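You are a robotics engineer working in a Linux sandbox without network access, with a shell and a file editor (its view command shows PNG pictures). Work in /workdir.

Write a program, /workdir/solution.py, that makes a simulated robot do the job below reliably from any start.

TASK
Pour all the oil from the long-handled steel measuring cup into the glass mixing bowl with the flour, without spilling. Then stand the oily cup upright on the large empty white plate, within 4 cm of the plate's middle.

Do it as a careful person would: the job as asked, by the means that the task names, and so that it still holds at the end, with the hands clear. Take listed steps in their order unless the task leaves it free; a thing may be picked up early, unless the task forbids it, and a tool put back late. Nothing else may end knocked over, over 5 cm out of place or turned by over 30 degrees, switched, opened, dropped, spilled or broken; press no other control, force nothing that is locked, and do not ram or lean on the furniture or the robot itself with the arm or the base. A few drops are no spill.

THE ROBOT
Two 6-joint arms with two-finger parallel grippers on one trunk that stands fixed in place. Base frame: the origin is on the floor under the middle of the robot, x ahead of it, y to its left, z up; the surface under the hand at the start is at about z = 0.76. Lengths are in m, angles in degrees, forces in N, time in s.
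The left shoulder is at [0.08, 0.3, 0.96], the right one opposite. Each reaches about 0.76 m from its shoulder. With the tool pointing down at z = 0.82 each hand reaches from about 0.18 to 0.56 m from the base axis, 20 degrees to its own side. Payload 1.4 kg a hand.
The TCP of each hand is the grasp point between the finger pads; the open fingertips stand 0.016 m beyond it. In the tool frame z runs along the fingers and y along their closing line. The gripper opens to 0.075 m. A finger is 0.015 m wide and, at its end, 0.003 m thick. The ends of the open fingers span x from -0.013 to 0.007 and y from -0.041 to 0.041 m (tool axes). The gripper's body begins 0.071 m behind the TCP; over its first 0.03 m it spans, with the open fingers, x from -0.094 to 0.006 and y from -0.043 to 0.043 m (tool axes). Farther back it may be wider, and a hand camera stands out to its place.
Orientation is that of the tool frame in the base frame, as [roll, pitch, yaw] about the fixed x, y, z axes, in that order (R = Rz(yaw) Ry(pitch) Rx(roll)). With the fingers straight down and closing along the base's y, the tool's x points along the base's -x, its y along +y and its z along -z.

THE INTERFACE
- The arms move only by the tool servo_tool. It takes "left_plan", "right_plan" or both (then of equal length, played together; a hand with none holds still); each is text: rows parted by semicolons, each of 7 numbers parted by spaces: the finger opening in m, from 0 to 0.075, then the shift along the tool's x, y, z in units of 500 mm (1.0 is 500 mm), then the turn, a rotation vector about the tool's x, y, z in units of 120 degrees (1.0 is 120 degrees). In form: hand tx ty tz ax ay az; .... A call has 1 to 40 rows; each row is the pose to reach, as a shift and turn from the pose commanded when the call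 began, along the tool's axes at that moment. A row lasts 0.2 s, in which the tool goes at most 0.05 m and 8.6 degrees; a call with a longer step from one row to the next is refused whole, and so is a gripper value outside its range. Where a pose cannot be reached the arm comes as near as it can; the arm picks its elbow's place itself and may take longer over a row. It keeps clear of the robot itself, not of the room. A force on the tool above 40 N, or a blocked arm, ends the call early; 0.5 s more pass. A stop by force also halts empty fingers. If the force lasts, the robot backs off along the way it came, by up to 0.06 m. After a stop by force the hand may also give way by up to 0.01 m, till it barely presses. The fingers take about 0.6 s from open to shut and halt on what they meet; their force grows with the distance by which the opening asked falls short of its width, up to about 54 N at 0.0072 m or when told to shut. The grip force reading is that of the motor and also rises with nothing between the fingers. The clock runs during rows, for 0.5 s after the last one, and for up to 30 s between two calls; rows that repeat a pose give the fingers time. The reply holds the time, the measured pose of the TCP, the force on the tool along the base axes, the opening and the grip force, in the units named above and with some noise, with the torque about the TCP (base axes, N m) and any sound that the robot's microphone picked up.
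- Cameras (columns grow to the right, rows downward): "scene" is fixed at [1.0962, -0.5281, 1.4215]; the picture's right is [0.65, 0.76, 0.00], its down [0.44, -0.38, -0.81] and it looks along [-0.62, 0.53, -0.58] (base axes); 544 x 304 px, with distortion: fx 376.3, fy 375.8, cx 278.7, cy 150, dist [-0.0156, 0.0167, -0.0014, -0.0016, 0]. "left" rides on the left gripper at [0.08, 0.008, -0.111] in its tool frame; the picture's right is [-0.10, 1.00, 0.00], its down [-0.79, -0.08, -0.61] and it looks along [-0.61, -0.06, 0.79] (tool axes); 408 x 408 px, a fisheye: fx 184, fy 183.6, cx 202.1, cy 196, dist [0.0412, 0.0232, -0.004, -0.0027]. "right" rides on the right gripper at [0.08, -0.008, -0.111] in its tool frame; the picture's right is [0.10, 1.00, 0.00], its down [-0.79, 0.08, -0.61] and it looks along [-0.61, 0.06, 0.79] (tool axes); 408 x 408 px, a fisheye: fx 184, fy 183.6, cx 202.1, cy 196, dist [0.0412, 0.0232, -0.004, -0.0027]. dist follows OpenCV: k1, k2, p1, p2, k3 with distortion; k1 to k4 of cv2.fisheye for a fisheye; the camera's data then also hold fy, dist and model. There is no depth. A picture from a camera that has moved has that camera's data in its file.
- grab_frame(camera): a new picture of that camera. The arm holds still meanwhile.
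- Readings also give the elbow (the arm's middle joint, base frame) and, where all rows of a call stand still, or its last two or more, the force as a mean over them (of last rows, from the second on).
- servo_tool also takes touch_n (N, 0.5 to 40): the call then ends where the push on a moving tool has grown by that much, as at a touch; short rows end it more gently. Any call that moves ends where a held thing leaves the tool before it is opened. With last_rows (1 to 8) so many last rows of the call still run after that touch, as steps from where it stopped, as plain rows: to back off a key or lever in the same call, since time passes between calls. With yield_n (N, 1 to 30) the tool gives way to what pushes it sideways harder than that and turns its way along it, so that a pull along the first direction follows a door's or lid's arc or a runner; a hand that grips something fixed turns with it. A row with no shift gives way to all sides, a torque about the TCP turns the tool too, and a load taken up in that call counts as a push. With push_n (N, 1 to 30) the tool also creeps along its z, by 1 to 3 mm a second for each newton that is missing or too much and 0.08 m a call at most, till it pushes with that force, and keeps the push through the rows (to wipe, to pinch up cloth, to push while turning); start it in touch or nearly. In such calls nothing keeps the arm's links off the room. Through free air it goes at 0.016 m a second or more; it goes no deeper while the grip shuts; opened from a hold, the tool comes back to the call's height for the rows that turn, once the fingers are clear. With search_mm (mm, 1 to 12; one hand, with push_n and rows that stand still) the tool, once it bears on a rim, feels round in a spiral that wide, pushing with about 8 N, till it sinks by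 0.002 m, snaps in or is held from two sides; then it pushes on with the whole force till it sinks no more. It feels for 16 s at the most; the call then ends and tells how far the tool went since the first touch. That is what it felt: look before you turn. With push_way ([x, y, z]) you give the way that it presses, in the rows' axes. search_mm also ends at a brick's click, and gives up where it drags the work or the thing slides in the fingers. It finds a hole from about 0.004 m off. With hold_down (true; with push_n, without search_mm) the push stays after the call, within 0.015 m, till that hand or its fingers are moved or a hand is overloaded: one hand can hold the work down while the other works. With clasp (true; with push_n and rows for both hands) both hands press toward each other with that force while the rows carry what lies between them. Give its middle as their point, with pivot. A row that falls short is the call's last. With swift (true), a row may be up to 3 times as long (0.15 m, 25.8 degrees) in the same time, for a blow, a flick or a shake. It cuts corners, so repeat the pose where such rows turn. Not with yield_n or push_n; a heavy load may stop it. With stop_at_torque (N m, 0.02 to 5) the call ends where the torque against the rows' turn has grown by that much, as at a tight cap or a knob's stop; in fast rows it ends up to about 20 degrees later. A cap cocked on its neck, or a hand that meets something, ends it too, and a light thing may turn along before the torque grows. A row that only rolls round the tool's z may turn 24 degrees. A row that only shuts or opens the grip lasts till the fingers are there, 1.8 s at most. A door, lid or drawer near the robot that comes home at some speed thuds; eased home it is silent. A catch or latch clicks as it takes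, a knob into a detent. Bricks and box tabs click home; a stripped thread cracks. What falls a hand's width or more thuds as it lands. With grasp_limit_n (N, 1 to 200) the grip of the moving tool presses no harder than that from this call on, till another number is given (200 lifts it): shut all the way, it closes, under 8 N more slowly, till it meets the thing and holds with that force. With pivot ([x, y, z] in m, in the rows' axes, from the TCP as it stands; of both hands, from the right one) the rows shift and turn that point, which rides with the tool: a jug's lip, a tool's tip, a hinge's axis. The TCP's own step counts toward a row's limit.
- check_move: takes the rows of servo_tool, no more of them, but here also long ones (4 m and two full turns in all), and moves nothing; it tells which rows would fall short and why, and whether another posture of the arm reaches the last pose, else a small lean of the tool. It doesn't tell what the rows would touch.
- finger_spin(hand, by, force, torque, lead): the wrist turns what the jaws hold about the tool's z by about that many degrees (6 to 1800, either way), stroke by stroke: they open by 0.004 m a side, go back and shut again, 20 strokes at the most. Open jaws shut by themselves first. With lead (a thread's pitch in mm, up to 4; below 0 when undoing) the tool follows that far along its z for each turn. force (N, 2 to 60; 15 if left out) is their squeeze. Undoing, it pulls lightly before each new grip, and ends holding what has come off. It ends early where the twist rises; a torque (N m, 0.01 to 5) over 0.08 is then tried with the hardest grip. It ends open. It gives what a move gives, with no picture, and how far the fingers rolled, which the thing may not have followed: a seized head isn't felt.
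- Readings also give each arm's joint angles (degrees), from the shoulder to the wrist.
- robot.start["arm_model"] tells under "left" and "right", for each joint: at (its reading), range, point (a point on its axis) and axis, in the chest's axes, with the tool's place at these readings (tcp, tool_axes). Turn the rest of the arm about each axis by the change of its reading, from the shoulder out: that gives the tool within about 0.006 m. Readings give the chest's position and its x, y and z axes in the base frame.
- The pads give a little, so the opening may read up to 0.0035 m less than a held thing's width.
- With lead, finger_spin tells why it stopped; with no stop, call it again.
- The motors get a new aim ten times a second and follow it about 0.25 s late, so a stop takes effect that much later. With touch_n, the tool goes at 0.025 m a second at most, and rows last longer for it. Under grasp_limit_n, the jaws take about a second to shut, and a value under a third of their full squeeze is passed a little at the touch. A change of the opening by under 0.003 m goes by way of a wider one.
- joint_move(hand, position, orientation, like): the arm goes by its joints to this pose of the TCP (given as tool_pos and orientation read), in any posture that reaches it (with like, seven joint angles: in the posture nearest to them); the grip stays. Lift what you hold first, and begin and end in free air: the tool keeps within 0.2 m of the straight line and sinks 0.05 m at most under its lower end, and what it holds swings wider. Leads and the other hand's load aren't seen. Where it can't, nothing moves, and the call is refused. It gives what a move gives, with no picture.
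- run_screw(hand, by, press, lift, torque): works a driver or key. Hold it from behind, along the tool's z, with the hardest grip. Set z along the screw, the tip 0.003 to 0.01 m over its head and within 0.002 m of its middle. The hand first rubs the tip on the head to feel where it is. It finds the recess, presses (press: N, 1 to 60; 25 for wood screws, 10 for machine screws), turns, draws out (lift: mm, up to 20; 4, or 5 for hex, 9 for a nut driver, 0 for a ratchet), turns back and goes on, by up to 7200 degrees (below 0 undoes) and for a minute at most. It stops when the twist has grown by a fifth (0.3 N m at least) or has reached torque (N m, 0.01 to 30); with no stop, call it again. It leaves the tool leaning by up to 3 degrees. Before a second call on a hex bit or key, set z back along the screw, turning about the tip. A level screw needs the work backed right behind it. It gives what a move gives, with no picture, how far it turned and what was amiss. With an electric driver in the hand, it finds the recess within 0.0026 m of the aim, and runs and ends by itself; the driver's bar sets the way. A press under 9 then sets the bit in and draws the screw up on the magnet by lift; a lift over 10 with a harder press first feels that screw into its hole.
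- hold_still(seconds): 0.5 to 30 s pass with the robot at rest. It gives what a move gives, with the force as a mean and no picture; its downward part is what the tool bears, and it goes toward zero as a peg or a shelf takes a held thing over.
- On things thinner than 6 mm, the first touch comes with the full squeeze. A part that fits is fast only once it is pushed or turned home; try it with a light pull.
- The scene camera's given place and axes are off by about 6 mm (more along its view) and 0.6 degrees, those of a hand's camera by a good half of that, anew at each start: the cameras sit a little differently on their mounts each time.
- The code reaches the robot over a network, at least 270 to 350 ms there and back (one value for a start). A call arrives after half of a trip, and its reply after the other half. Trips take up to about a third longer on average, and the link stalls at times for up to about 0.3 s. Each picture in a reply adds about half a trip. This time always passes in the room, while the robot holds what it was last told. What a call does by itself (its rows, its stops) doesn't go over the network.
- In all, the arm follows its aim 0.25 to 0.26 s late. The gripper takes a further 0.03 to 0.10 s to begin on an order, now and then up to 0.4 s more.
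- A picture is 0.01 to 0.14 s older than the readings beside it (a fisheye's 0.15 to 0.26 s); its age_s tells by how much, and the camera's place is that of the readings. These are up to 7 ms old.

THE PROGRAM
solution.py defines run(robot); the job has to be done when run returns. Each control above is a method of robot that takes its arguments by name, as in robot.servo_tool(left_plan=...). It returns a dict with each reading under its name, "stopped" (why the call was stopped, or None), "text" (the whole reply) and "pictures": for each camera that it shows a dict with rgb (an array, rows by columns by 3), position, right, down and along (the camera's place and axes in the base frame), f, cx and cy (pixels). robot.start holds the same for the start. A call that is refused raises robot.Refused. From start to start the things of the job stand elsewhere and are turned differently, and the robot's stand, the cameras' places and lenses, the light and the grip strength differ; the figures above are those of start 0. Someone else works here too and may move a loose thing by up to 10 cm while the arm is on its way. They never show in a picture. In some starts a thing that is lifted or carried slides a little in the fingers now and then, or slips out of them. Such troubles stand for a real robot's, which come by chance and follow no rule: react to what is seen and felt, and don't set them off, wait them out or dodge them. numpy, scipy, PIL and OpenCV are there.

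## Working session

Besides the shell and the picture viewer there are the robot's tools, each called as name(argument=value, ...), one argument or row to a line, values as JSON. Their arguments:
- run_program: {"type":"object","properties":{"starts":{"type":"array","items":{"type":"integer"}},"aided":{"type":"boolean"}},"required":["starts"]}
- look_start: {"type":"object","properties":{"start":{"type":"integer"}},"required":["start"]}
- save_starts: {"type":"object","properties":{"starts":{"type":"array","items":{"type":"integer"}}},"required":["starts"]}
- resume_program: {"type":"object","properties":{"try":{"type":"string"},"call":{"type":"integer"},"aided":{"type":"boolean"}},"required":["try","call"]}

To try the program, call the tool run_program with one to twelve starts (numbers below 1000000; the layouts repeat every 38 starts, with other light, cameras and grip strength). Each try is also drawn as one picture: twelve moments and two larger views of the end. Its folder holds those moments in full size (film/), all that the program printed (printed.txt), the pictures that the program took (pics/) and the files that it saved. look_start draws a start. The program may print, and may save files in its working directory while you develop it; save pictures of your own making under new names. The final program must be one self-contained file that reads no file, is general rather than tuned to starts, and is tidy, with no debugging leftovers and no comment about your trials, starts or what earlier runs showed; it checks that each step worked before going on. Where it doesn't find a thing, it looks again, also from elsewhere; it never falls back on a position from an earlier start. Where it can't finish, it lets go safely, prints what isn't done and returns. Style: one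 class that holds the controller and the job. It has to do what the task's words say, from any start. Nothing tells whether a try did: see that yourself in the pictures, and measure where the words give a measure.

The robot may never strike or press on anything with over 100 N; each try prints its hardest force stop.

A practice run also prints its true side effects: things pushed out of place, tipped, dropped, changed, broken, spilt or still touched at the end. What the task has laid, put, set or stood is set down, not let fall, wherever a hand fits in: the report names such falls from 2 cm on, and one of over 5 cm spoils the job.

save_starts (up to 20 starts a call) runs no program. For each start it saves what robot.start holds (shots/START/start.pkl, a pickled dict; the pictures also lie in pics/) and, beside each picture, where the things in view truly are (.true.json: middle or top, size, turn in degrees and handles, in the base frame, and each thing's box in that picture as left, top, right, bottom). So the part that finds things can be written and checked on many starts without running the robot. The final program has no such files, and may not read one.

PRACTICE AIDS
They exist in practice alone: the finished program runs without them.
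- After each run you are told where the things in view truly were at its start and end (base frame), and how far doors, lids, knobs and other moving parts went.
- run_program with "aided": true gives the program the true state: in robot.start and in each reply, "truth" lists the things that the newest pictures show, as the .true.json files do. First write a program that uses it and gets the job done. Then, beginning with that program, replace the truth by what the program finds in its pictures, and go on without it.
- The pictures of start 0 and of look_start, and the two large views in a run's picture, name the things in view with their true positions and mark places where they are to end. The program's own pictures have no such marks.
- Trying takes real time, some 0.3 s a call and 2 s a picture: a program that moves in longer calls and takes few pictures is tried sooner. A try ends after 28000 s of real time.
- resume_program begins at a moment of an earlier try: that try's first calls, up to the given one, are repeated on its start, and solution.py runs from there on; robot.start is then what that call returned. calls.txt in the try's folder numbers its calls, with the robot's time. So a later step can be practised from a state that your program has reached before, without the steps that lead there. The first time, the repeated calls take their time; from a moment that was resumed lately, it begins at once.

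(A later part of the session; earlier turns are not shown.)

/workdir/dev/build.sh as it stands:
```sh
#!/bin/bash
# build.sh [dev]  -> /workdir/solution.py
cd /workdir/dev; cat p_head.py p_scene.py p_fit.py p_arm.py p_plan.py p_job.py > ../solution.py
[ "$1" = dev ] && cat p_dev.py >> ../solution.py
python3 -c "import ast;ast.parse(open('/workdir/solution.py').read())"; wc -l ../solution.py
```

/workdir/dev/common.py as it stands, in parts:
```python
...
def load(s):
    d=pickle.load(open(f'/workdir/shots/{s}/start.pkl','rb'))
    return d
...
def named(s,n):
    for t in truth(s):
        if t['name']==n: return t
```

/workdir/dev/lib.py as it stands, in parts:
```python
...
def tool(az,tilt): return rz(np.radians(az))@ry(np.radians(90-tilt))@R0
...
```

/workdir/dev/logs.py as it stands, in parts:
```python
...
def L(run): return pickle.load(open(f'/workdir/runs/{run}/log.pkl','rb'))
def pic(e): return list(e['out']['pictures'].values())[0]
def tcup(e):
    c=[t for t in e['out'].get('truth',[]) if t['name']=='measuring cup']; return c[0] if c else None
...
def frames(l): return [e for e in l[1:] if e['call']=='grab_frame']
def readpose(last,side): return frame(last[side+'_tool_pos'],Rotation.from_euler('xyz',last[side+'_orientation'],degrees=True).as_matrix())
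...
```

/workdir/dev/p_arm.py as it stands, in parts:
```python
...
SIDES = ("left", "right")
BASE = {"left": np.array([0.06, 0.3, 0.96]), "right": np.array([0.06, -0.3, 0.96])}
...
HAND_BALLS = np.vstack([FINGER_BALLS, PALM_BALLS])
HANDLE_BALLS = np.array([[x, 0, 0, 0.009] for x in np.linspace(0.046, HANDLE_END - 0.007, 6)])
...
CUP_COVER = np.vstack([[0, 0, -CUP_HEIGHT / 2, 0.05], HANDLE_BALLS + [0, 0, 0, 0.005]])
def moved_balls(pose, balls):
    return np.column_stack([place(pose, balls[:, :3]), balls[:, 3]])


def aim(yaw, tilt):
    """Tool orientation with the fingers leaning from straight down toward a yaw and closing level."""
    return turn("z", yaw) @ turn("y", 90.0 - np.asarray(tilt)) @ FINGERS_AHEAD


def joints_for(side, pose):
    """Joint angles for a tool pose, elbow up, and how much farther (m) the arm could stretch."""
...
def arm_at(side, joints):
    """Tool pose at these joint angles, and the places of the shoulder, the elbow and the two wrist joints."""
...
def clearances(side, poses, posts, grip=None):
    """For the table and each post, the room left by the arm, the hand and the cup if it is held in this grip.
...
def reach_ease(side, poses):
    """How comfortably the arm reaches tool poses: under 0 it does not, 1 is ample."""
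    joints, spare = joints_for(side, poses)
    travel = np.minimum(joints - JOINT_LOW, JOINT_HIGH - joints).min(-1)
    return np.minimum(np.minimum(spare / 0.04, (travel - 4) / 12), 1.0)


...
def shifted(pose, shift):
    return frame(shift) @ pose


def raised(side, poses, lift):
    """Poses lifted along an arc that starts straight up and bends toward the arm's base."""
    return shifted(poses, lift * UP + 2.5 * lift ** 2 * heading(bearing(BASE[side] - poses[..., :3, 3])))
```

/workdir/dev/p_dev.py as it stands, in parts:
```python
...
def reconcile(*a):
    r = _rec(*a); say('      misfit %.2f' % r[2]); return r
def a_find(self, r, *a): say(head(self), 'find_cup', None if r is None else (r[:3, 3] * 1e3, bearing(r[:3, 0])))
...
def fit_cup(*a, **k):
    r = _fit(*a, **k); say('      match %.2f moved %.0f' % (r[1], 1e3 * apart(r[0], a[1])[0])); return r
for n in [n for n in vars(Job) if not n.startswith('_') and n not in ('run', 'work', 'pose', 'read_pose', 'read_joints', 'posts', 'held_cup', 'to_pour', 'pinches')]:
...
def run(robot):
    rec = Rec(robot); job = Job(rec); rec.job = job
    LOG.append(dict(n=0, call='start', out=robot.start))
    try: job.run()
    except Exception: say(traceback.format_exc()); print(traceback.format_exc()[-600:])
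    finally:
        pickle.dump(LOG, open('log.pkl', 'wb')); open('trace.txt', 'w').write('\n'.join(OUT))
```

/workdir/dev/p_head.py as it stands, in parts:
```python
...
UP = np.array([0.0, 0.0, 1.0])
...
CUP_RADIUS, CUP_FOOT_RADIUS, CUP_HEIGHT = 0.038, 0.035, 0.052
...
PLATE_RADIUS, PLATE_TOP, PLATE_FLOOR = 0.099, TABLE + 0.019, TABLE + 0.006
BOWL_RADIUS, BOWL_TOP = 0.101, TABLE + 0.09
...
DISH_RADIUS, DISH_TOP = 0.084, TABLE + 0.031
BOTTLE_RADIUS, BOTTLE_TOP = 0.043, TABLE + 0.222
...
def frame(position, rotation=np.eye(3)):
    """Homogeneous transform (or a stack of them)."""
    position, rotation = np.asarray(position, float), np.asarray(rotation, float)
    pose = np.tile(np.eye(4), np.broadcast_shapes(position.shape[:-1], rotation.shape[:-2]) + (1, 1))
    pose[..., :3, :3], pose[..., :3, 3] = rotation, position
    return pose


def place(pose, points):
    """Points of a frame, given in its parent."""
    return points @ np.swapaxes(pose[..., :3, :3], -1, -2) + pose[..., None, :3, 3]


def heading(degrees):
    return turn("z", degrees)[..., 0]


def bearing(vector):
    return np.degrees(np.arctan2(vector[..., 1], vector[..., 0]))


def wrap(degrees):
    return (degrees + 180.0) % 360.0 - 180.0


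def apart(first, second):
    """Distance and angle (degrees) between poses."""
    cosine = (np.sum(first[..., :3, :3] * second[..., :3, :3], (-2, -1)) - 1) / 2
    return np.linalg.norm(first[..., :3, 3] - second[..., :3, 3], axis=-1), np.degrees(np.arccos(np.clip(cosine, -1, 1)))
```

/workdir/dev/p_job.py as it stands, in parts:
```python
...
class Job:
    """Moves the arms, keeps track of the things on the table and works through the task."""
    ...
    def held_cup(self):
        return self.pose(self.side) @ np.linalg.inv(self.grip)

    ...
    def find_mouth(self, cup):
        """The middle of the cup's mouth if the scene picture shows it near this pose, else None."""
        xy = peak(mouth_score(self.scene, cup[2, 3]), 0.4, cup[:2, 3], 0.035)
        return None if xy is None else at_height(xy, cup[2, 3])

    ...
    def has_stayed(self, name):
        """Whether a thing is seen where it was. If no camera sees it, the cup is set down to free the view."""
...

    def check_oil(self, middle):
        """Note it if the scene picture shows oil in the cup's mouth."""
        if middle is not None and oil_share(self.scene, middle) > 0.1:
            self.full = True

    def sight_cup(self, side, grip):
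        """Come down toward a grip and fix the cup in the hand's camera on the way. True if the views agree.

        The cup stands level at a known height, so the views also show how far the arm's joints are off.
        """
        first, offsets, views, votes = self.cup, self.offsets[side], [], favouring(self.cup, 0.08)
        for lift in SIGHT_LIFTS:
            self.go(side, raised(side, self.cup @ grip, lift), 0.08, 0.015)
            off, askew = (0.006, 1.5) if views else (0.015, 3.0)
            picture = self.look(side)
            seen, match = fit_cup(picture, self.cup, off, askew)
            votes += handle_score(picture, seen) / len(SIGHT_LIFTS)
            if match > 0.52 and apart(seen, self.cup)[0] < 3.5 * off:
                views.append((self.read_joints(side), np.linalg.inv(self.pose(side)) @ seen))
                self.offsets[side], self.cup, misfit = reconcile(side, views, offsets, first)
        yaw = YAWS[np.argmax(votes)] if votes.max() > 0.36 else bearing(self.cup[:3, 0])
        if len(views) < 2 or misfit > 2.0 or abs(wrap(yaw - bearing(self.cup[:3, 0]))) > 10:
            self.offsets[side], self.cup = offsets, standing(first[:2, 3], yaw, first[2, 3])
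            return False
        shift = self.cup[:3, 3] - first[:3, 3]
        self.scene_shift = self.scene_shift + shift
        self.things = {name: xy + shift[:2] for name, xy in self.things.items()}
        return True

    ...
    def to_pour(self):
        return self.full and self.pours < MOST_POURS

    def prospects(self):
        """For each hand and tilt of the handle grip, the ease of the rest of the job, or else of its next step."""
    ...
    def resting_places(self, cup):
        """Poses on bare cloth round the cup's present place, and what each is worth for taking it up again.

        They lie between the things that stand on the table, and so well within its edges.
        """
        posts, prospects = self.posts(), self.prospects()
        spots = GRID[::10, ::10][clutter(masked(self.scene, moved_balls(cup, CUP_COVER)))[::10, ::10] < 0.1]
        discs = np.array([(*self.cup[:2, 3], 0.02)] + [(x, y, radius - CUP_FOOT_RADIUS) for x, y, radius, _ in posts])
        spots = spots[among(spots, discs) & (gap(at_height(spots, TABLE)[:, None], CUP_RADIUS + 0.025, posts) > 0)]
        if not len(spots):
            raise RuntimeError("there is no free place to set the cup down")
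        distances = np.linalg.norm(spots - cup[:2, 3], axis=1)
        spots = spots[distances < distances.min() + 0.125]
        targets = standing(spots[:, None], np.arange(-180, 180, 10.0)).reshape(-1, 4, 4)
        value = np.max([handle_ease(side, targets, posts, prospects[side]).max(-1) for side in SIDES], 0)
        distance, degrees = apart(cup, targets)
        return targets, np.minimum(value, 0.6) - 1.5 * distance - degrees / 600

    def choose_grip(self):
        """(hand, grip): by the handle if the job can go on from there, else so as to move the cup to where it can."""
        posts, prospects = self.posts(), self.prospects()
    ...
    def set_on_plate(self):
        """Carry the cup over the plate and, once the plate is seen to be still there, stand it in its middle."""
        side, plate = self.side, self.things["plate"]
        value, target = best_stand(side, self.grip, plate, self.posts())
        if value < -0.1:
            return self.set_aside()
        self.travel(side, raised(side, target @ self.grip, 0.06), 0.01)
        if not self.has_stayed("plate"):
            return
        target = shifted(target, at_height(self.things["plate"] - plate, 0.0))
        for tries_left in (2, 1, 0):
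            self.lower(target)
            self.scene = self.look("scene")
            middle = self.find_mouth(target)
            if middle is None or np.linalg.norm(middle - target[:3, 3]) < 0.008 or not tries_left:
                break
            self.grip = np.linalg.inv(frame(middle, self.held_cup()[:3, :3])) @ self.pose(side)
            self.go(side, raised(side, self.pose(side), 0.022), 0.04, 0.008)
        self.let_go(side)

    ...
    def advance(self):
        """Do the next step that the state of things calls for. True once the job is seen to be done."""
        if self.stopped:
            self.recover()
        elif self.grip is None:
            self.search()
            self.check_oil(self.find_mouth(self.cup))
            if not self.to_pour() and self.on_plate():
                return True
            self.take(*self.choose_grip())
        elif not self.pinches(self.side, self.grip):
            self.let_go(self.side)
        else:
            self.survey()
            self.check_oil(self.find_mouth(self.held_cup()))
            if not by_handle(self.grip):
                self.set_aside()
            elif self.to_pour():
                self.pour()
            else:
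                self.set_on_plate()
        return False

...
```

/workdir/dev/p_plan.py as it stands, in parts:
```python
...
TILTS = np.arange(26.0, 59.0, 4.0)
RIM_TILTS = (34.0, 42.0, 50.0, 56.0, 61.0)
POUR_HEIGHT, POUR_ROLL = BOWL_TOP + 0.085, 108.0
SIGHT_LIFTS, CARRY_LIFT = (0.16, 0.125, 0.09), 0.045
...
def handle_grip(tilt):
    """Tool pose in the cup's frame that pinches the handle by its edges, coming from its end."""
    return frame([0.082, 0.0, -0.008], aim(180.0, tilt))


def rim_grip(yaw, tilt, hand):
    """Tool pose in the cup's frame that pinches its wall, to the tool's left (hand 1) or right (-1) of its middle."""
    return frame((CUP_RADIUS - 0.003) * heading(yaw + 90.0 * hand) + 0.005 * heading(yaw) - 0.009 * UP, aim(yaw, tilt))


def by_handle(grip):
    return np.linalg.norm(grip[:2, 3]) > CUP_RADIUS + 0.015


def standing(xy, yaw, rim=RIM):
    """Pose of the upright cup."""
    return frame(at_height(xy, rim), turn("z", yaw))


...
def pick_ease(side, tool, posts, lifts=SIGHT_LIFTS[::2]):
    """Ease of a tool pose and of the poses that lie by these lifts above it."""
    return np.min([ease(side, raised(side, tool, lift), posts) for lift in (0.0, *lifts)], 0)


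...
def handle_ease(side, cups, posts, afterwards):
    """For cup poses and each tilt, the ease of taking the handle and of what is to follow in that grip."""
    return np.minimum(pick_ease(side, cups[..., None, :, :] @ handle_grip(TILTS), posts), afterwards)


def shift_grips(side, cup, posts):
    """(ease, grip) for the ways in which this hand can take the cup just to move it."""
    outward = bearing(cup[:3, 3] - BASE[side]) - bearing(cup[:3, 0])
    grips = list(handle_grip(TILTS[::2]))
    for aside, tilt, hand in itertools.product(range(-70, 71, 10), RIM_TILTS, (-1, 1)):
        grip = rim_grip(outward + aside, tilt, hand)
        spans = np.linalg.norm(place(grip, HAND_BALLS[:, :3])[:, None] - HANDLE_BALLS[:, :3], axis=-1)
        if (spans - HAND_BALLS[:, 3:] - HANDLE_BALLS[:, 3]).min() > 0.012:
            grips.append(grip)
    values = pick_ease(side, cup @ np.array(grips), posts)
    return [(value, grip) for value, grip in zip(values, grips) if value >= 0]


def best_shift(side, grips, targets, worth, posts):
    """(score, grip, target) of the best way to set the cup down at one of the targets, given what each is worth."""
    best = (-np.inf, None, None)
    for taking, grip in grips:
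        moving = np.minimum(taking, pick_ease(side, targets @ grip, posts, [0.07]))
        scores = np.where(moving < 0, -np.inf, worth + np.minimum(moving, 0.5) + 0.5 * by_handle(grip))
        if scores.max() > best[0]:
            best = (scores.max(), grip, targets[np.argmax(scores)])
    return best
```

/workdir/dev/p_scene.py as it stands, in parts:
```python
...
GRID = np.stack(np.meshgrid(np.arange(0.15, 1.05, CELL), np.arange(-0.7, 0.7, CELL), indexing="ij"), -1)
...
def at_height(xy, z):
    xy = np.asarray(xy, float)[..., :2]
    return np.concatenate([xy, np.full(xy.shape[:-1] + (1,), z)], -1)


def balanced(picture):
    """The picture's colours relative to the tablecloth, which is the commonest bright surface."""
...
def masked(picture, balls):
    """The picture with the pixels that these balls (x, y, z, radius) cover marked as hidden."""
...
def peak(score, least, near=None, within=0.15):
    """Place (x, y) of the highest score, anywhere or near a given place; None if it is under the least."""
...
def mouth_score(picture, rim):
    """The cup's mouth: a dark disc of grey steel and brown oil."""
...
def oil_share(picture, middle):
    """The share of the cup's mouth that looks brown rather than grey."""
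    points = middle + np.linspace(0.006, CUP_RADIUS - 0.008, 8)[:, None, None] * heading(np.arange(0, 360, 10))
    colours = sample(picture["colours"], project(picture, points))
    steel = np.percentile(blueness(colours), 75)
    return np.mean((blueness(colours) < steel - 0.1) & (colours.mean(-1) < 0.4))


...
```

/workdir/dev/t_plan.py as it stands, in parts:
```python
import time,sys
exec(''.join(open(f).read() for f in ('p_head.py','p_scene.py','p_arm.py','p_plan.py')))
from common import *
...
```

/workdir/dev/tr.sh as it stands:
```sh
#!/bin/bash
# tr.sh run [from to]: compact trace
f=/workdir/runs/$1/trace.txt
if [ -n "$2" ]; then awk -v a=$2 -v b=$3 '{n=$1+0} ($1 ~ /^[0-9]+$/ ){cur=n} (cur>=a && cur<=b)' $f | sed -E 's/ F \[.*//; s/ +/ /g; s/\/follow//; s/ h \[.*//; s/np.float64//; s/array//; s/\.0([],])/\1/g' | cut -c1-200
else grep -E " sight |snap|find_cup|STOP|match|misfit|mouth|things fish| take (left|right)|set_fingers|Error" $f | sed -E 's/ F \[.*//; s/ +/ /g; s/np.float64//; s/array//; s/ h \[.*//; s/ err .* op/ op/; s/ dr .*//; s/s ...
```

```bash
cd /workdir; dev/tr.sh 013_start5; dev/tr.sh 013_start5 8 20 | tail -22; for r in 013_start18 013_start15; do echo == $r; dev/tr.sh $r | grep -v "^ match"; done
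```

```text
 match h0.65@56/0.23; 7 t14 search find_cup (([722.6, 16.1, 812. ]), (55.5))
 7 t14 mouth (([0., 0., 0.]), 'oil 0.67')
 7 t14 take take left rim az -33 tilt 61
 match h0.68@56/0.22; 9 t28 take find_cup (([722.6, 16. , 812. ]), (55.5))
 match 0.84 moved 22; match h0.69@57/0.21; misfit 0.30; match 0.84 moved 2; match h0.72@57/0.24; misfit 0.28; match 0.84 moved 2; match h0.74@56/0.28; misfit 0.25; 15 t39 take sight True cup [726.3 17.5 812. ] 54.8 offsets [-0.1 -0.3 -0.8 -1.4 0.8 2.1] shift [
 match h0.65@56/0.23; 17 t48 search find_cup (([726.4, 17.5, 812. ]), (55.5))
 17 t48 mouth (([0., 0., 0.]), 'oil 0.66')
 8 t28 take/travel l 27 pos [649.7 10.4 962. ] err [-0.4 -1.7 -1. ] [-0.3 0.4 0.1] op 41.8 dr [ 0. 0.1 -0.2]
 9 t28 take survey {'plate': [606, 191], 'bowl': [609, -269], 'dish': [487, -120], 'bottle': [444, -272]} missing set() TRUE [740. 43. 786.] yaw 57.0 tilt 0
 match h0.68@56/0.22
 9 t28 take find_cup (([722.6, 16. , 812. ]), (55.5))
 10 t31 take/sight_cup/go l 3 pos [651.5 12.1 962.8] err [ 1.4 -0. -0.2] [-0. -0.3 0.1] op 41.8 dr [-0.1 0.1 0.1]
 match 0.84 moved 22
 match h0.69@57/0.21
 misfit 0.30
 12 t36 take/sight_cup/go l 7 pos [670.2 3.1 927.1] err [-2.4 0.9 -0.9] [0.4 0.3 0.1] op 41.8 dr [ 0.3 -0.5 0.1]
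 match 0.84 moved 2
 match h0.72@57/0.24
 misfit 0.28
 14 t39 take/sight_cup/go l 5 pos [690.2 -6.4 894.3] err [-0.9 -0.9 1.3] [0.3 0.5 0.1] op 41.8 dr [ 0. 0.5 -1.1]
 match 0.84 moved 2
 match h0.74@56/0.28
 misfit 0.25
 15 t39 take sight True cup [726.3 17.5 812. ] 54.8 offsets [-0.1 -0.3 -0.8 -1.4 0.8 2.1] shift [3.8 1.4 0. ] TRUE [740. 43. 786.] yaw 57.0 tilt 0
 16 t48 search/park/travel l 30 pos [ 332.2 420.9 1078.9] err [ 2.2 0.9 -1.1] [ 0.1 -0.6 0.3] op 41.8 dr [ 0.1 0.1 -0.4]
 17 t48 search survey {'plate': [610, 192], 'bowl': [613, -268], 'dish': [491, -119], 'bottle': [448, -271]} missing set() TRUE [740. 43. 786.] yaw 57.0 tilt 0
 match h0.65@56/0.23
 17 t48 search find_cup (([726.4, 17.5, 812. ]), (55.5))
 17 t48 mouth (([0., 0., 0.]), 'oil 0.66')
== 013_start18
 7 t15 mouth (([0., 0., 0.]), 'oil 0.59')
 7 t15 take take left rim az -26 tilt 56
 18 t48 set_fingers l 5 pos [725.8 77.3 806.2] op 6.6
 23 t55  [758.3 141.2 820.6] 43 tilt 1 TRUE [774. 128. 819.] yaw 32.0 tilt 5
 24 t55 mouth (([15.1, -4.4, 0. ]), 'oil 0.48')
 27 t64 set_down  [617.3 138.2 829.8] 60 tilt 0 TRUE [641. 130. 829.] yaw 49.0 tilt 6
 38 t79 set_down  [623.3 135.7 788.8] 60 tilt 1 TRUE [649. 128. 790.] yaw 49.0 tilt 6
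 39 t82 set_fingers l 5 pos [601.4 63.7 808.6] op 41.7
 42 t90 mouth (([0., 0., 0.]), 'oil 0.52')
 42 t90 take take left rim az -80 tilt 42
 53 t126 set_fingers l 5 pos [579.1 85.5 803.6] op 5.8
 57 t130  [622.5 135.4 823. ] 55 tilt 2 TRUE [644. 114. 819.] yaw 36.0 tilt 5
 58 t130 mouth None
 61 t144 set_down  [540.7 133.8 834.6] 129 tilt 1 TRUE [572. 142. 832.] yaw 110.0 tilt 3
 72 t159 set_down  [550.5 133.6 787. ] 130 tilt 1 TRUE [582. 140. 786.] yaw 110.0 tilt 4
 73 t162 set_fingers l 5 pos [581.7 68.1 805.3] op 42.4
 76 t170 mouth (([0., 0., 0.]), 'oil 0.54')
 76 t170 take take left handle az -72 tilt 50
 87 t200 set_fingers l 5 pos [564.7 172.5 803.8] op 17.1
 91 t205  [569.7 138.7 827.6] 109 tilt 1 TRUE [578. 142. 826.] yaw 109.0 tilt 1
 92 t205 mouth (([ 0.2, -0. , 0. ]), 'oil 0.47')
 95 t213 pour  [ 614.5 -131.8 920.3] 119 tilt 9 TRUE [ 620. -126. 912.] yaw 119.0 tilt 8
 99 t217 pour  [ 623.3 -135.1 902.7] 120 tilt 10 TRUE [ 629. -129. 894.] yaw 119.0 tilt 9
112 t258  [ 623. -135. 919.3] 120 tilt 10 TRUE [ 626. -132. 910.] yaw 119.0 tilt 9
113 t258 mouth (([ 21.5, -24.3, 0. ]), 'oil 0.18')
116 t262 pour  [ 622. -128.5 916. ] 120 tilt 10 TRUE [ 625. -126. 907.] yaw 119.0 tilt 9
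120 t267 pour  [ 623.8 -128.5 899.2] 120 tilt 10 TRUE [ 628. -125. 890.] yaw 119.0 tilt 9
133 t307  [ 621.6 -127.9 915.8] 120 tilt 10 TRUE [ 625. -126. 907.] yaw 119.0 tilt 9
134 t307 mouth (([ 21.8, -25. , 0. ]), 'oil 0.16')
137 t311 pour  [ 624.1 -128.9 927.1] 120 tilt 10 TRUE [ 627. -126. 918.] yaw 119.0 tilt 9
141 t315 pour  [ 622.9 -130.1 899.7] 120 tilt 10 TRUE [ 627. -126. 892.] yaw 119.0 tilt 9
154 t356  [ 621.3 -126.6 914.6] 121 tilt 9 TRUE [ 625. -124. 906.] yaw 119.0 tilt 8
155 t356 mouth (([ 22.5, -24.3, 0. ]), 'oil 0.16')
158 t367 set_on_plate  [576.3 270.1 855.3] 176 tilt 0 TRUE [578. 265. 853.] yaw 175.0 tilt 1
170 t384 set_on_plate  [584.4 270.7 792.9] 177 tilt 1 TRUE [587. 267. 792.] yaw 175.0 tilt 1
171 t384 set_on_plate mouth (([-4.7, -6.3, 0. ]), 'oil 0.00')
172 t388 set_fingers l 5 pos [545.6 274.2 809.5] op 41.6
175 t394 mouth (([0., 0., 0.]), 'oil 0.00')
== 013_start15
 7 t15 mouth (([0., 0., 0.]), 'oil 0.56')
 7 t15 take take left handle az -50 tilt 54
 18 t44 set_fingers l 5 pos [614.7 63.1 803.6] op 17.1
 22 t48  [634. 37.1 830. ] 131 tilt 1 TRUE [636. 44. 828.] yaw 131.0 tilt 1
 23 t48 mouth (([-0.4, -1.5, 0. ]), 'oil 0.59')
 26 t56 pour  [ 585. -169.9 921.3] 116 tilt 10 TRUE [ 591. -160. 917.] yaw 116.0 tilt 9
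 30 t61 pour  [ 593.3 -174.9 900.8] 116 tilt 10 TRUE [ 599. -165. 897.] yaw 116.0 tilt 9
 43 t101  [ 592.5 -173.8 913.3] 116 tilt 9 TRUE [ 597. -167. 908.] yaw 116.0 tilt 9
 44 t101 mouth (([ 20.8, -22.3, 0. ]), 'oil 0.13')
 47 t105 pour  [ 592.8 -168. 924.9] 116 tilt 10 TRUE [ 596. -161. 920.] yaw 116.0 tilt 10
 51 t109 pour  [ 592.1 -167.5 908.4] 116 tilt 11 TRUE [ 596. -161. 905.] yaw 116.0 tilt 10
 64 t150  [ 590.8 -165. 912.8] 116 tilt 9 TRUE [ 595. -158. 908.] yaw 116.0 tilt 9
 65 t150 mouth (([ 20.4, -22.6, 0. ]), 'oil 0.14')
 68 t154 pour  [ 591.3 -167.2 921.5] 116 tilt 10 TRUE [ 596. -159. 917.] yaw 116.0 tilt 10
 73 t160 pour  [ 592. -168.3 902.6] 116 tilt 10 TRUE [ 597. -160. 899.] yaw 116.0 tilt 10
 86 t201  [ 592. -165.4 916.1] 116 tilt 9 TRUE [ 596. -159. 913.] yaw 116.0 tilt 9
 87 t201 mouth (([ 20.2, -22.3, 0. ]), 'oil 0.14')
 91 t212 set_on_plate  [638.9 283.1 854.5] 178 tilt 0 TRUE [637. 284. 854.] yaw 178.0 tilt 1
103 t229 set_on_plate  [649.1 285.4 791. ] 179 tilt 1 TRUE [648. 287. 792.] yaw 178.0 tilt 1
104 t229 set_on_plate mouth (([-2.1, -7.7, 0. ]), 'oil 0.00')
117 t248 set_on_plate  [650.4 284.4 791.8] 179 tilt 1 TRUE [653. 296. 792.] yaw 178.0 tilt 1
118 t248 set_on_plate mouth (([3.3, 1.7, 0. ]), 'oil 0.00')
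119 t252 set_fingers l 5 pos [616.4 296.2 808.9] op 42.2
122 t259 mouth (([0., 0., 0.]), 'oil 0.00')
```

```bash
cd /workdir/dev && cat > t_r.py <<'E'
from logs import *
l=L('013_start5'); st=l[-1]['state']; cup=st['cup']; th=st['things']
posts=[(*th['plate'],PLATE_RADIUS,PLATE_TOP),(*th['bowl'],BOWL_RADIUS,BOWL_TOP),(*th['dish'],DISH_RADIUS,DISH_TOP),(*th['bottle'],BOTTLE_RADIUS,BOTTLE_TOP)]
np.set_printoptions(precision=2)
for side in SIDES:
  R=[]
  outward = bearing(cup[:3, 3] - BASE[side]) - bearing(cup[:3, 0])
  for aside, tilt, hand in itertools.product(range(-40, 41, 5), (50,56,61,64), (-1, 1)):
    g=rim_grip(outward+aside,tilt,hand); t=cup@g
    spans = np.linalg.norm(place(g, HAND_BALLS[:, :3])[:, None] - HANDLE_BALLS[:, :3], axis=-1)
    j,sp=joints_for(side,t)
    R.append((sp,aside,tilt,hand,reach_ease(side,t),clearances(side,t,posts)*1e3,(spans - HAND_BALLS[:, 3:] - HANDLE_BALLS[:, 3]).min()*1e3,j,[reach_ease(side,raised(side,t,x)).round(2) for x in (.03,.09,.16)]))
  for tl in (56,61,64):
    for r in sorted([r for r in R if r[2]==tl],key=lambda r:-r[0])[:3]: print(side,'spare %.1f'%(r[0]*1e3),r[1:4],'%.2f'%r[4],r[5].round(),'%.0f'%r[6],r[7].round(),np.array(r[8]))
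E
python3 t_r.py
```

```text
left spare -13.4 (-15, 56, -1) -0.69 [ 15.   4. 120. 103.  86.] 30 [-24.  88. -76.  23. -12.   8.] [-0.69 -0.69  0.47]
left spare -13.4 (15, 56, 1) -0.69 [ 15.   7. 172. 109.  94.] 0 [-22.  88. -76.  23.  12.  -8.] [-0.69 -0.69  0.47]
left spare -14.0 (-20, 56, -1) -0.69 [ 15.  -3. 125. 103.  86.] 29 [-23.  88. -76.  24. -17.  12.] [-0.69 -0.69  0.45]
left spare 0.8 (-15, 61, -1) -0.16 [  2.  -3. 122. 100.  86.] 30 [-23.  87. -70.  13. -13.   7.] [0.06 0.33 0.94]
left spare 0.8 (15, 61, 1) -0.16 [  2.   1. 172. 109.  93.] -0 [-23.  87. -70.  13.  13.  -7.] [0.06 0.33 0.94]
left spare 0.2 (-10, 61, -1) -0.39 [  2.   9. 118.  97.  85.] 30 [-24.  88. -73.  14.  -8.   4.] [0.04 0.32 0.93]
left spare 8.4 (15, 64, 1) 0.21 [ -5.   0. 171. 109.  92.] -0 [-23.  81. -56.   1.  13.  -7.] [0.26 0.56 1.  ]
left spare 8.4 (-15, 64, -1) 0.21 [ -5.  -3. 124.  98.  86.] 30 [-23.  81. -56.   1. -13.   7.] [0.26 0.56 1.  ]
left spare 7.9 (-10, 64, -1) 0.20 [ -5.   9. 119.  95.  85.] 30 [-24.  82. -56.   1.  -8.   4.] [0.25 0.55 1.  ]
right spare -27.8 (-15, 56, -1) -0.70 [ 15. 100.  88.  23.  19.] 32 [ 25.  88. -76.  23. -12.   8.] [-0.69 -0.69  0.14]
right spare -27.8 (15, 56, 1) -0.70 [15. 43. 97. 22. 21.] 15 [ 26.  88. -76.  23.  12.  -8.] [-0.69 -0.69  0.14]
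right spare -28.4 (-20, 56, -1) -0.71 [15. 99. 95. 27. 21.] 32 [ 26.  88. -76.  24. -17.  12.] [-0.7  -0.69  0.11]
right spare -13.6 (-15, 61, -1) -0.69 [ 2. 98. 86. 23. 19.] 32 [ 25.  90. -76.  16. -13.   7.] [-0.69 -0.69  0.6 ]
right spare -13.6 (15, 61, 1) -0.69 [ 2. 43. 91. 23. 20.] 15 [ 26.  90. -76.  16.  13.  -7.] [-0.69 -0.69  0.6 ]
right spare -14.2 (-10, 61, -1) -0.69 [  2. 100.  78.  22.  17.] 31 [ 24.  90. -76.  15.  -8.   4.] [-0.69 -0.69  0.59]
right spare -6.0 (15, 64, 1) -0.69 [-5. 43. 87. 24. 20.] 15 [ 26.  91. -76.  12.  13.  -7.] [-0.69  0.2   0.86]
right spare -6.0 (-15, 64, -1) -0.69 [-5. 96. 84. 24. 20.] 32 [ 25.  91. -76.  12. -13.   7.] [-0.69  0.2   0.86]
right spare -6.5 (-10, 64, -1) -0.69 [-5. 98. 76. 23. 17.] 31 [ 24.  91. -76.  11.  -8.   4.] [-0.69  0.2   0.86]
```

```bash
cd /workdir/dev && cat > t_rim.py <<'E'
from logs import *
import sys
for f in sorted(glob.glob('/workdir/runs/0[1-9]*/log.pkl')):
    run=f.split('/')[-2]
    if run<(sys.argv[1] if len(sys.argv)>1 else '012'): continue
    l=L(run); before=None
    for e in frames(l):
        c=tcup(e); st=e['state']
        if not c: continue
        if st['grip'] is None: before=c
        elif before is not None and not by_handle(st['grip']):
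            g=st['grip']; az=bearing(g[:3,2]); tilt=np.degrees(np.arccos(-g[2,2])); a=g[:3,3]@heading(az); lat=g[:3,3]@heading(az+90)
            dy=wrap(c['yaw']-before['yaw']); side=st['side']
            bel=readpose(e['last'],side); T=arm_at(side,joints_for(side,bel)[0]+st['offsets'][side])[0]@np.linalg.inv(g)
            print(run,e['n'],'tilt %.0f along %.1f lat %.1f depth %.1f dyaw %.0f (hand %.0f) -> centred along %.1f'%(tilt,a*1e3,lat*1e3,-g[2,3]*1e3,dy,wrap(bearing(T[:3,0])-bearing(st['cup'][:3,0])),a*1e3-np.sign(lat)*np.radians(dy)*38),'op %.1f'%(1e3*e['last'][side+'_opening']),'cuptilt',c['tilt'],'dz %.0f'%(1e3*(c['centre'][2]+.026-T[2,3]))); before=None
        else: before=None
E
python3 t_rim.py
```

```text
012_start0 23 tilt 56 along 6.1 lat -31.9 depth 5.3 dyaw -5 (hand 0) -> centred along 2.8 op 6.4 cuptilt 4 dz -2
012_start0 44 tilt 51 along 8.8 lat 32.9 depth 5.7 dyaw 11 (hand 0) -> centred along 1.5 op 5.1 cuptilt 2 dz 0
012_start0 76 tilt 42 along 5.7 lat -33.6 depth 10.0 dyaw -14 (hand -0) -> centred along -3.6 op 3.6 cuptilt 7 dz -14
012_start0 179 tilt 34 along 5.3 lat -33.5 depth 9.3 dyaw -5 (hand -0) -> centred along 2.0 op 4.5 cuptilt 5 dz -4
012_start33 21 tilt 42 along 5.8 lat -32.3 depth 7.2 dyaw 0 (hand -0) -> centred along 5.8 op 5.5 cuptilt 4 dz -4
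013_start0 26 tilt 57 along 8.2 lat -33.6 depth 4.6 dyaw -6 (hand -0) -> centred along 4.2 op 5.9 cuptilt 2 dz -2
013_start0 61 tilt 34 along 5.8 lat -32.8 depth 7.6 dyaw -6 (hand -0) -> centred along 1.8 op 5.3 cuptilt 4 dz -2
013_start18 22 tilt 56 along 5.8 lat -33.8 depth 5.8 dyaw -12 (hand -0) -> centred along -2.1 op 5.6 cuptilt 5 dz -2
013_start18 56 tilt 42 along 6.0 lat -31.6 depth 8.4 dyaw -16 (hand -0) -> centred along -4.6 op 5.7 cuptilt 5 dz -6
013_start34 21 tilt 50 along 6.3 lat 33.1 depth 7.5 dyaw -2 (hand 0) -> centred along 7.7 op 5.1 cuptilt 3 dz -4
```

```bash
cd /workdir/dev && python3 - <<'E'
s=open('p_plan.py').read()
s=s.replace("RIM_TILTS = (34.0, 42.0, 50.0, 56.0, 61.0)\n","RIM_PINCHES = ((34, 0), (42, 0), (50, 0), (56, 0), (61, 0), (58, 0.008), (62, 0.008))     # tilt, how far short\n")
a=s.index('def rim_grip'); b=s.index('def by_handle')
s=s[:a]+'''def rim_grip(yaw, hand, tilt, short):
    """Tool pose in the cup's frame that pinches its wall, to the tool's left (hand 1) or right (-1) of its middle.

    A pinch that stops short, with the fingertips, reaches a cup that stands farther off.
    """
    beside = (CUP_RADIUS - 0.003) * heading(yaw + 90.0 * hand)
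    return frame(beside + (0.001 - short) * heading(yaw) - (0.009 - 0.4 * short) * UP, aim(yaw, tilt))


'''+s[b:]
s=s.replace('''    grips = list(handle_grip(TILTS[::2]))
    for aside, tilt, hand in itertools.product(range(-70, 71, 10), RIM_TILTS, (-1, 1)):
        grip = rim_grip(outward + aside, tilt, hand)
''','''    options = [(1.0, grip) for grip in handle_grip(TILTS[::2])]
    for aside, hand, (tilt, short) in itertools.product(range(-70, 71, 10), (-1, 1), RIM_PINCHES):
        grip = rim_grip(outward + aside, hand, tilt, short)
''')
s=s.replace('''            grips.append(grip)
    values = pick_ease(side, cup @ np.array(grips), posts)
    return [(value, grip) for value, grip in zip(values, grips) if value >= 0]
''','''            options.append((0.25 if short else 1.0, grip))
    values = pick_ease(side, cup @ np.array([grip for _, grip in options]), posts)
    return [(min(value, most), grip) for value, (most, grip) in zip(values, options) if value >= 0]
''')
open('p_plan.py','w').write(s)
s=open('p_job.py').read()
a=s.index('    def check_oil'); b=s.index('    def sight_cup')
s=s[:a]+'''    def check_oil(self, cup):
        """After a pour, note whether the scene picture still shows oil in the cup."""
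        middle = self.find_mouth(cup)
        if self.pours and middle is not None:
            self.full = oil_share(self.scene, middle) > 0.1

'''+s[b:]
s=s.replace("            self.check_oil(self.find_mouth(self.cup))\n","            self.check_oil(self.cup)\n")
s=s.replace("            self.check_oil(self.find_mouth(self.held_cup()))\n","")
s=s.replace('''        if not self.has_stayed("plate"):
            return
''','''        if not self.has_stayed("plate"):
            return
        self.check_oil(self.held_cup())
        if self.to_pour():
            return
''')
open('p_job.py','w').write(s)
E
cat > t_oil.py <<'E'
from logs import *
for f in sorted(glob.glob('/workdir/runs/01[2-9]*/log.pkl')):
    run=f.split('/')[-2]; l=L(run); o=run
    for e in frames(l):
        st=e['state']
        if e['kw']['camera']=='scene' and 'has_stayed' in e['stack'] and 'set_on_plate' in e['stack']:
            p=dict(pic(e)); p['position']=np.array(p['position'])+st['scene_shift']; p['colours']=balanced(p); p['hidden']=np.zeros(p['rgb'].shape[:2],np.uint8)
            side=st['side']; T=arm_at(side,joints_for(side,readpose(e['last'],side))[0]+st['offsets'][side])[0]@np.linalg.inv(st['grip'])
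            sc=mouth_score(p,T[2,3]); xy=peak(sc,0.3,T[:2,3],.035)
            o+=f" | {e['n']} "+('None' if xy is None else f"{(xy-T[:2,3])*1e3} s{sc[np.linalg.norm(GRID-xy,axis=-1)<.005].max():.2f} oil {oil_share(p,at_height(xy,T[2,3])):.2f}")
    print(o)
E
python3 t_oil.py; python3 t_plan.py 0 5 18 28 | cut -c1-170; python3 - <<'E'
from logs import *
l=L('013_start5'); st=l[-1]['state']; cup=st['cup']; th=st['things']
posts=[(*th['plate'],PLATE_RADIUS,PLATE_TOP),(*th['bowl'],BOWL_RADIUS,BOWL_TOP),(*th['dish'],DISH_RADIUS,DISH_TOP),(*th['bottle'],BOTTLE_RADIUS,BOTTLE_TOP)]
for d in (0,.005,.01,.015): print(d,[round(float(v),2) for v,g in shift_grips('left',shifted(cup,d*heading(-23)),posts)])
E
```

```text
012_start0 | 137 [ -4.1 -21. ] s0.46 oil 0.00
012_start1 | 49 [2.5 6.1] s0.48 oil 0.00 | 53 None | 62 None | 86 [3.  7.3] s0.50 oil 0.00
012_start33 | 83 [3. 6.] s0.62 oil 0.00
012_start6 | 50 [ -9.1 -15.5] s0.52 oil 0.00
013_start0 | 121 [  3.3 -16.8] s0.56 oil 0.00
013_start14 | 49 [-8.2 -1.7] s0.76 oil 0.00
013_start15 | 92 [ -2.3 -13.2] s0.64 oil 0.00
013_start16 | 48 [-7.7 -3.7] s0.74 oil 0.00
013_start18 | 159 [ -4.9 -14.9] s0.53 oil 0.00
013_start34 | 82 [ 1.1 -5. ] s0.74 oil 0.00
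013_start37 | 83 [ 5.9 -6.1] s0.70 oil 0.00
013_start5
0 | left v -7.41 tilt 58 pour 0.37 [115.92  -1.   -20.    10.     1.5    0.  ] st 0.72
     21 shift left False -2.71 az -43 tilt 58 by [-11.12   0.2 ] yaw 16->60 take 0.13 put 0.06 then -2.53
     15 shift left False 0.75 az -77 tilt 42 by [0. 0.] yaw 60->130 take 0.58 put 0.71 then 0.37 7.6s
5 | left v -5.63 tilt 54 pour 0.58 [112.3  -1.  -20.   10.    3.    0. ] st 0.69
     30 shift right False 0.44 az 5 tilt 62 by [-11.63  -0.65] yaw 57->130 take 0.15 put 0.15 then 0.58 4.7s
18 | left v -6.41 tilt 58 pour 0.82 [109.77  -1.   -20.    10.     1.5   -1.8 ] st 0.72
     28 shift left False -2.39 az -6 tilt 56 by [-11.07  -0.88] yaw 44->70 take 0.04 put 0.55 then -2.21
     13 shift left False 0.97 az -79 tilt 42 by [0. 0.] yaw 70->150 take 0.57 put 0.92 then 0.67 5.7s
28 | left v -5.50 tilt 58 pour 0.82 [109.77  -1.   -20.    10.     1.5   -1.8 ] st 0.72
     30 shift left False 0.63 az -55 tilt 56 by [-8.38  9.43] yaw 46->100 take 0.45 put 0.31 then 0.67 3.5s
0 [0.1, 0.09, 0.15, 0.15, 0.07, 0.15, 0.15]
0.005 [0.15, 0.12, 0.15, 0.04]
0.01 [0.12, 0.09]
0.015 []
```

```bash
cd /workdir/dev && python3 - <<'E'
s=open('p_job.py').read()
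s=s.replace('''        targets = standing(spots[:, None], np.arange(-180, 180, 10.0)).reshape(-1, 4, 4)
        value = np.max([handle_ease(side, targets, posts, prospects[side]).max(-1) for side in SIDES], 0)
        distance, degrees = apart(cup, targets)
        return targets, np.minimum(value, 0.6) - 1.5 * distance - degrees / 600
''','''        targets = standing(spots[:, None], np.arange(-180, 180, 10.0))
        value = np.max([handle_ease(side, targets, posts, prospects[side]).max(-1) for side in SIDES], 0)
        value = np.where(value > 0.1, np.minimum(value, 0.6), value / 5 - 0.2)
        distance, degrees = apart(cup, targets)
        worth = ndimage.uniform_filter1d(value, 3, mode="wrap") - 1.5 * distance - degrees / 600
        return targets.reshape(-1, 4, 4), worth.ravel()
''')
open('p_job.py','w').write(s)
s=open('p_plan.py').read()
s=s.replace("worth + np.minimum(moving, 0.5) + 0.5 * by_handle(grip))","worth + np.sqrt(np.clip(moving, 0, 0.5)) + 0.5 * by_handle(grip))")
open('p_plan.py','w').write(s)
E
cat > t_plan.py <<'E'
import time,sys,types
exec(''.join(open(f).read() for f in ('p_head.py','p_scene.py','p_fit.py','p_arm.py','p_plan.py','p_job.py')))
from common import *
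np.set_printoptions(precision=1,suppress=True,linewidth=200)
for s in [int(a) for a in sys.argv[1:]] or range(38):
    t0=time.time()
    c=named(s,'measuring cup'); C=np.array(c['centre'])-.0435*heading(c['yaw'])
    g=lambda n:np.array(named(s,n)['centre'][:2]) if named(s,n) else np.array([.83,-.05])
    j=Job(types.SimpleNamespace(start=load(s))); j.cup=standing(C,c['yaw']); j.things=dict(bowl=g('glass mixing bowl'),plate=g('side plate'),dish=g('plate'),bottle=g('oil bottle'))
    p=load(s)['pictures']['scene']; p=dict(p,colours=balanced(p),hidden=np.zeros(p['rgb'].shape[:2],np.uint8)); j.scene=masked(p,moved_balls(j.cup,CUP_COVER))
    out=f'{s}'; posts=j.posts()
    for it in range(4):
        side,grip=j.choose_grip(); tool=j.cup@grip; pr=j.prospects()
        out+=f" | {side} {'handle' if by_handle(grip) else 'rim'} az {bearing(tool[:3,2]):.0f} tilt {np.degrees(np.arccos(-tool[2,2])):.0f} take {pick_ease(side,tool,posts):.2f}"
        v=handle_ease(side,j.cup,posts,pr[side]).max()
        if v>.1: out+=f' v {v:.2f}'; break
        T=best_shift(side,[(1.0,grip)],*j.resting_places(j.cup),posts)[2]
        out+=f" by {(T[:2,3]-j.cup[:2,3])*100} yaw {bearing(j.cup[:3,0]):.0f}>{bearing(T[:3,0]):.0f} put {pick_ease(side,T@grip,posts,[.07]):.2f}"; j.cup=T
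    print(out,f'{time.time()-t0:.0f}s',flush=True)
E
python3 t_plan.py 0 5 11 12 18 23 & python3 t_plan.py 28 32 33 34 35 37; wait
```

```text
28 | left rim az -65 tilt 58 take 0.42 by [-8.4  9.4] yaw 46>110 put 0.49 | left handle az -70 tilt 54 take 1.00 v 0.67 19s
0 | left rim az -13 tilt 58 take 0.49 by [-11.1   0.2] yaw 16>50 put 0.66 | left rim az -87 tilt 50 take 0.55 by [0. 0.] yaw 50>130 put 0.69 | left handle az -50 tilt 58 take 0.55 v 0.37 37s
32 | left rim az -68 tilt 56 take 0.75 by [-6.9  8.3] yaw 37>100 put 0.75 | left handle az -80 tilt 54 take 1.00 v 0.69 24s
5 | right rim az -5 tilt 62 take 0.15 by [-11.6  -0.7] yaw 57>140 put 0.15 | left handle az -40 tilt 54 take 1.00 v 0.58 21s
33 | right rim az -29 tilt 42 take 0.76 by [-8.2  8.2] yaw 33>130 put 0.82 | left handle az -50 tilt 54 take 0.65 v 0.58 20s
11 | left rim az -65 tilt 50 take 1.00 by [-6.2  2.5] yaw 43>100 put 0.64 | left handle az -80 tilt 54 take 1.00 v 0.69 25s
34 | left rim az 13 tilt 56 take 0.39 by [-5.5  9.2] yaw -33>-130 put 0.39 | right handle az 50 tilt 34 take 1.00 by [0. 0.] yaw -130>-150 put 1.00 | left handle az 30 tilt 58 take 0.55 v 0.37 42s
12 | left rim az -17 tilt 34 take 0.81 by [-2.1  4.3] yaw 34>100 put 0.54 | left handle az -80 tilt 54 take 1.00 v 0.69 24s
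35 | left rim az -64 tilt 50 take 0.70 by [-7.9  4.1] yaw 37>100 put 0.83 | left handle az -80 tilt 46 take 0.72 v 0.63 18s
18 | left rim az -26 tilt 58 take 0.63 by [-13.6  -0.9] yaw 44>60 put 0.62 | left rim az -90 tilt 42 take 0.61 by [0. 0.] yaw 60>150 put 0.96 | left handle az -30 tilt 54 take 1.00 v 0.67 29s
37 | right handle az 35 tilt 42 take 0.94 by [-4.1 -0.5] yaw -145>170 put 1.00 | left handle az -10 tilt 54 take 1.00 v 0.58 16s
23 | left rim az -62 tilt 56 take 0.50 by [-11.4   2.3] yaw 44>100 put 0.75 | left handle az -80 tilt 46 take 1.00 v 0.63 19s
```

```bash
cd /workdir/dev && ./build.sh dev; cat > summ.py <<'E'
# summ.py RUNPREFIX : one line per try: final distances, max in-hand tilt, stops, failed sightings
from logs import *
import sys,re
for f in sorted(glob.glob(f'/workdir/runs/{sys.argv[1]}*/log.pkl')):
    run=f.split('/')[-2]; l=L(run); tr=open(f.replace('log.pkl','trace.txt')).read(); T={}
    for e in l:
        for t in e['out'].get('truth',[]): T[t['name']]=t
    o=run
    if T:
        c=T['measuring cup']; P=np.array(T['side plate']['centre'][:2]); m=np.array(c['centre'][:2])
        o+=' mid %.0f axis %.0f tilt %d'%(1e3*np.linalg.norm(m-P),1e3*np.linalg.norm(m-.0435*heading(c['yaw'])[:2]-P),c['tilt'])
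        o+=' maxtilt@plate %s'%[tcup(e)['tilt'] for e in frames(l) if 'set_on_plate' in e['stack'] and tcup(e)][-1:]
    o+=' stops %d badsight %d lookouts %d pours %d'%(tr.count('STOP'),tr.count('sight False'),len(re.findall('search things fish',tr)),l[-1]['state']['pours'])
    o+=' match %.2f'%min([float(x) for x in re.findall(r'match (0\.\d+)',tr)]+[9])+' misfit %.2f'%max([float(x) for x in re.findall(r'misfit (\d\.\d+)',tr)]+[0])
    print(o)
E
python3 summ.py 013
```

```text
1165 ../solution.py
013_start0 mid 28 axis 16 tilt 0 maxtilt@plate [5] stops 0 badsight 0 lookouts 0 pours 1 match 0.54 misfit 0.56
013_start14 mid 24 axis 19 tilt 0 maxtilt@plate [10] stops 0 badsight 0 lookouts 0 pours 1 match 0.72 misfit 0.34
013_start15 mid 18 axis 26 tilt 0 maxtilt@plate [1] stops 0 badsight 0 lookouts 0 pours 3 match 0.70 misfit 0.37
013_start16 mid 25 axis 20 tilt 0 maxtilt@plate [1] stops 0 badsight 0 lookouts 0 pours 1 match 0.70 misfit 0.27
013_start18 mid 26 axis 19 tilt 0 maxtilt@plate [1] stops 0 badsight 0 lookouts 0 pours 3 match 0.62 misfit 0.35
013_start34 mid 20 axis 23 tilt 0 maxtilt@plate [2] stops 0 badsight 0 lookouts 0 pours 1 match 0.70 misfit 0.39
013_start37 mid 23 axis 21 tilt 0 maxtilt@plate [6] stops 0 badsight 0 lookouts 0 pours 1 match 0.70 misfit 0.60
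013_start5 mid 199 axis 212 tilt 0 maxtilt@plate [] stops 0 badsight 0 lookouts 0 pours 0 match 0.84 misfit 0.30
```

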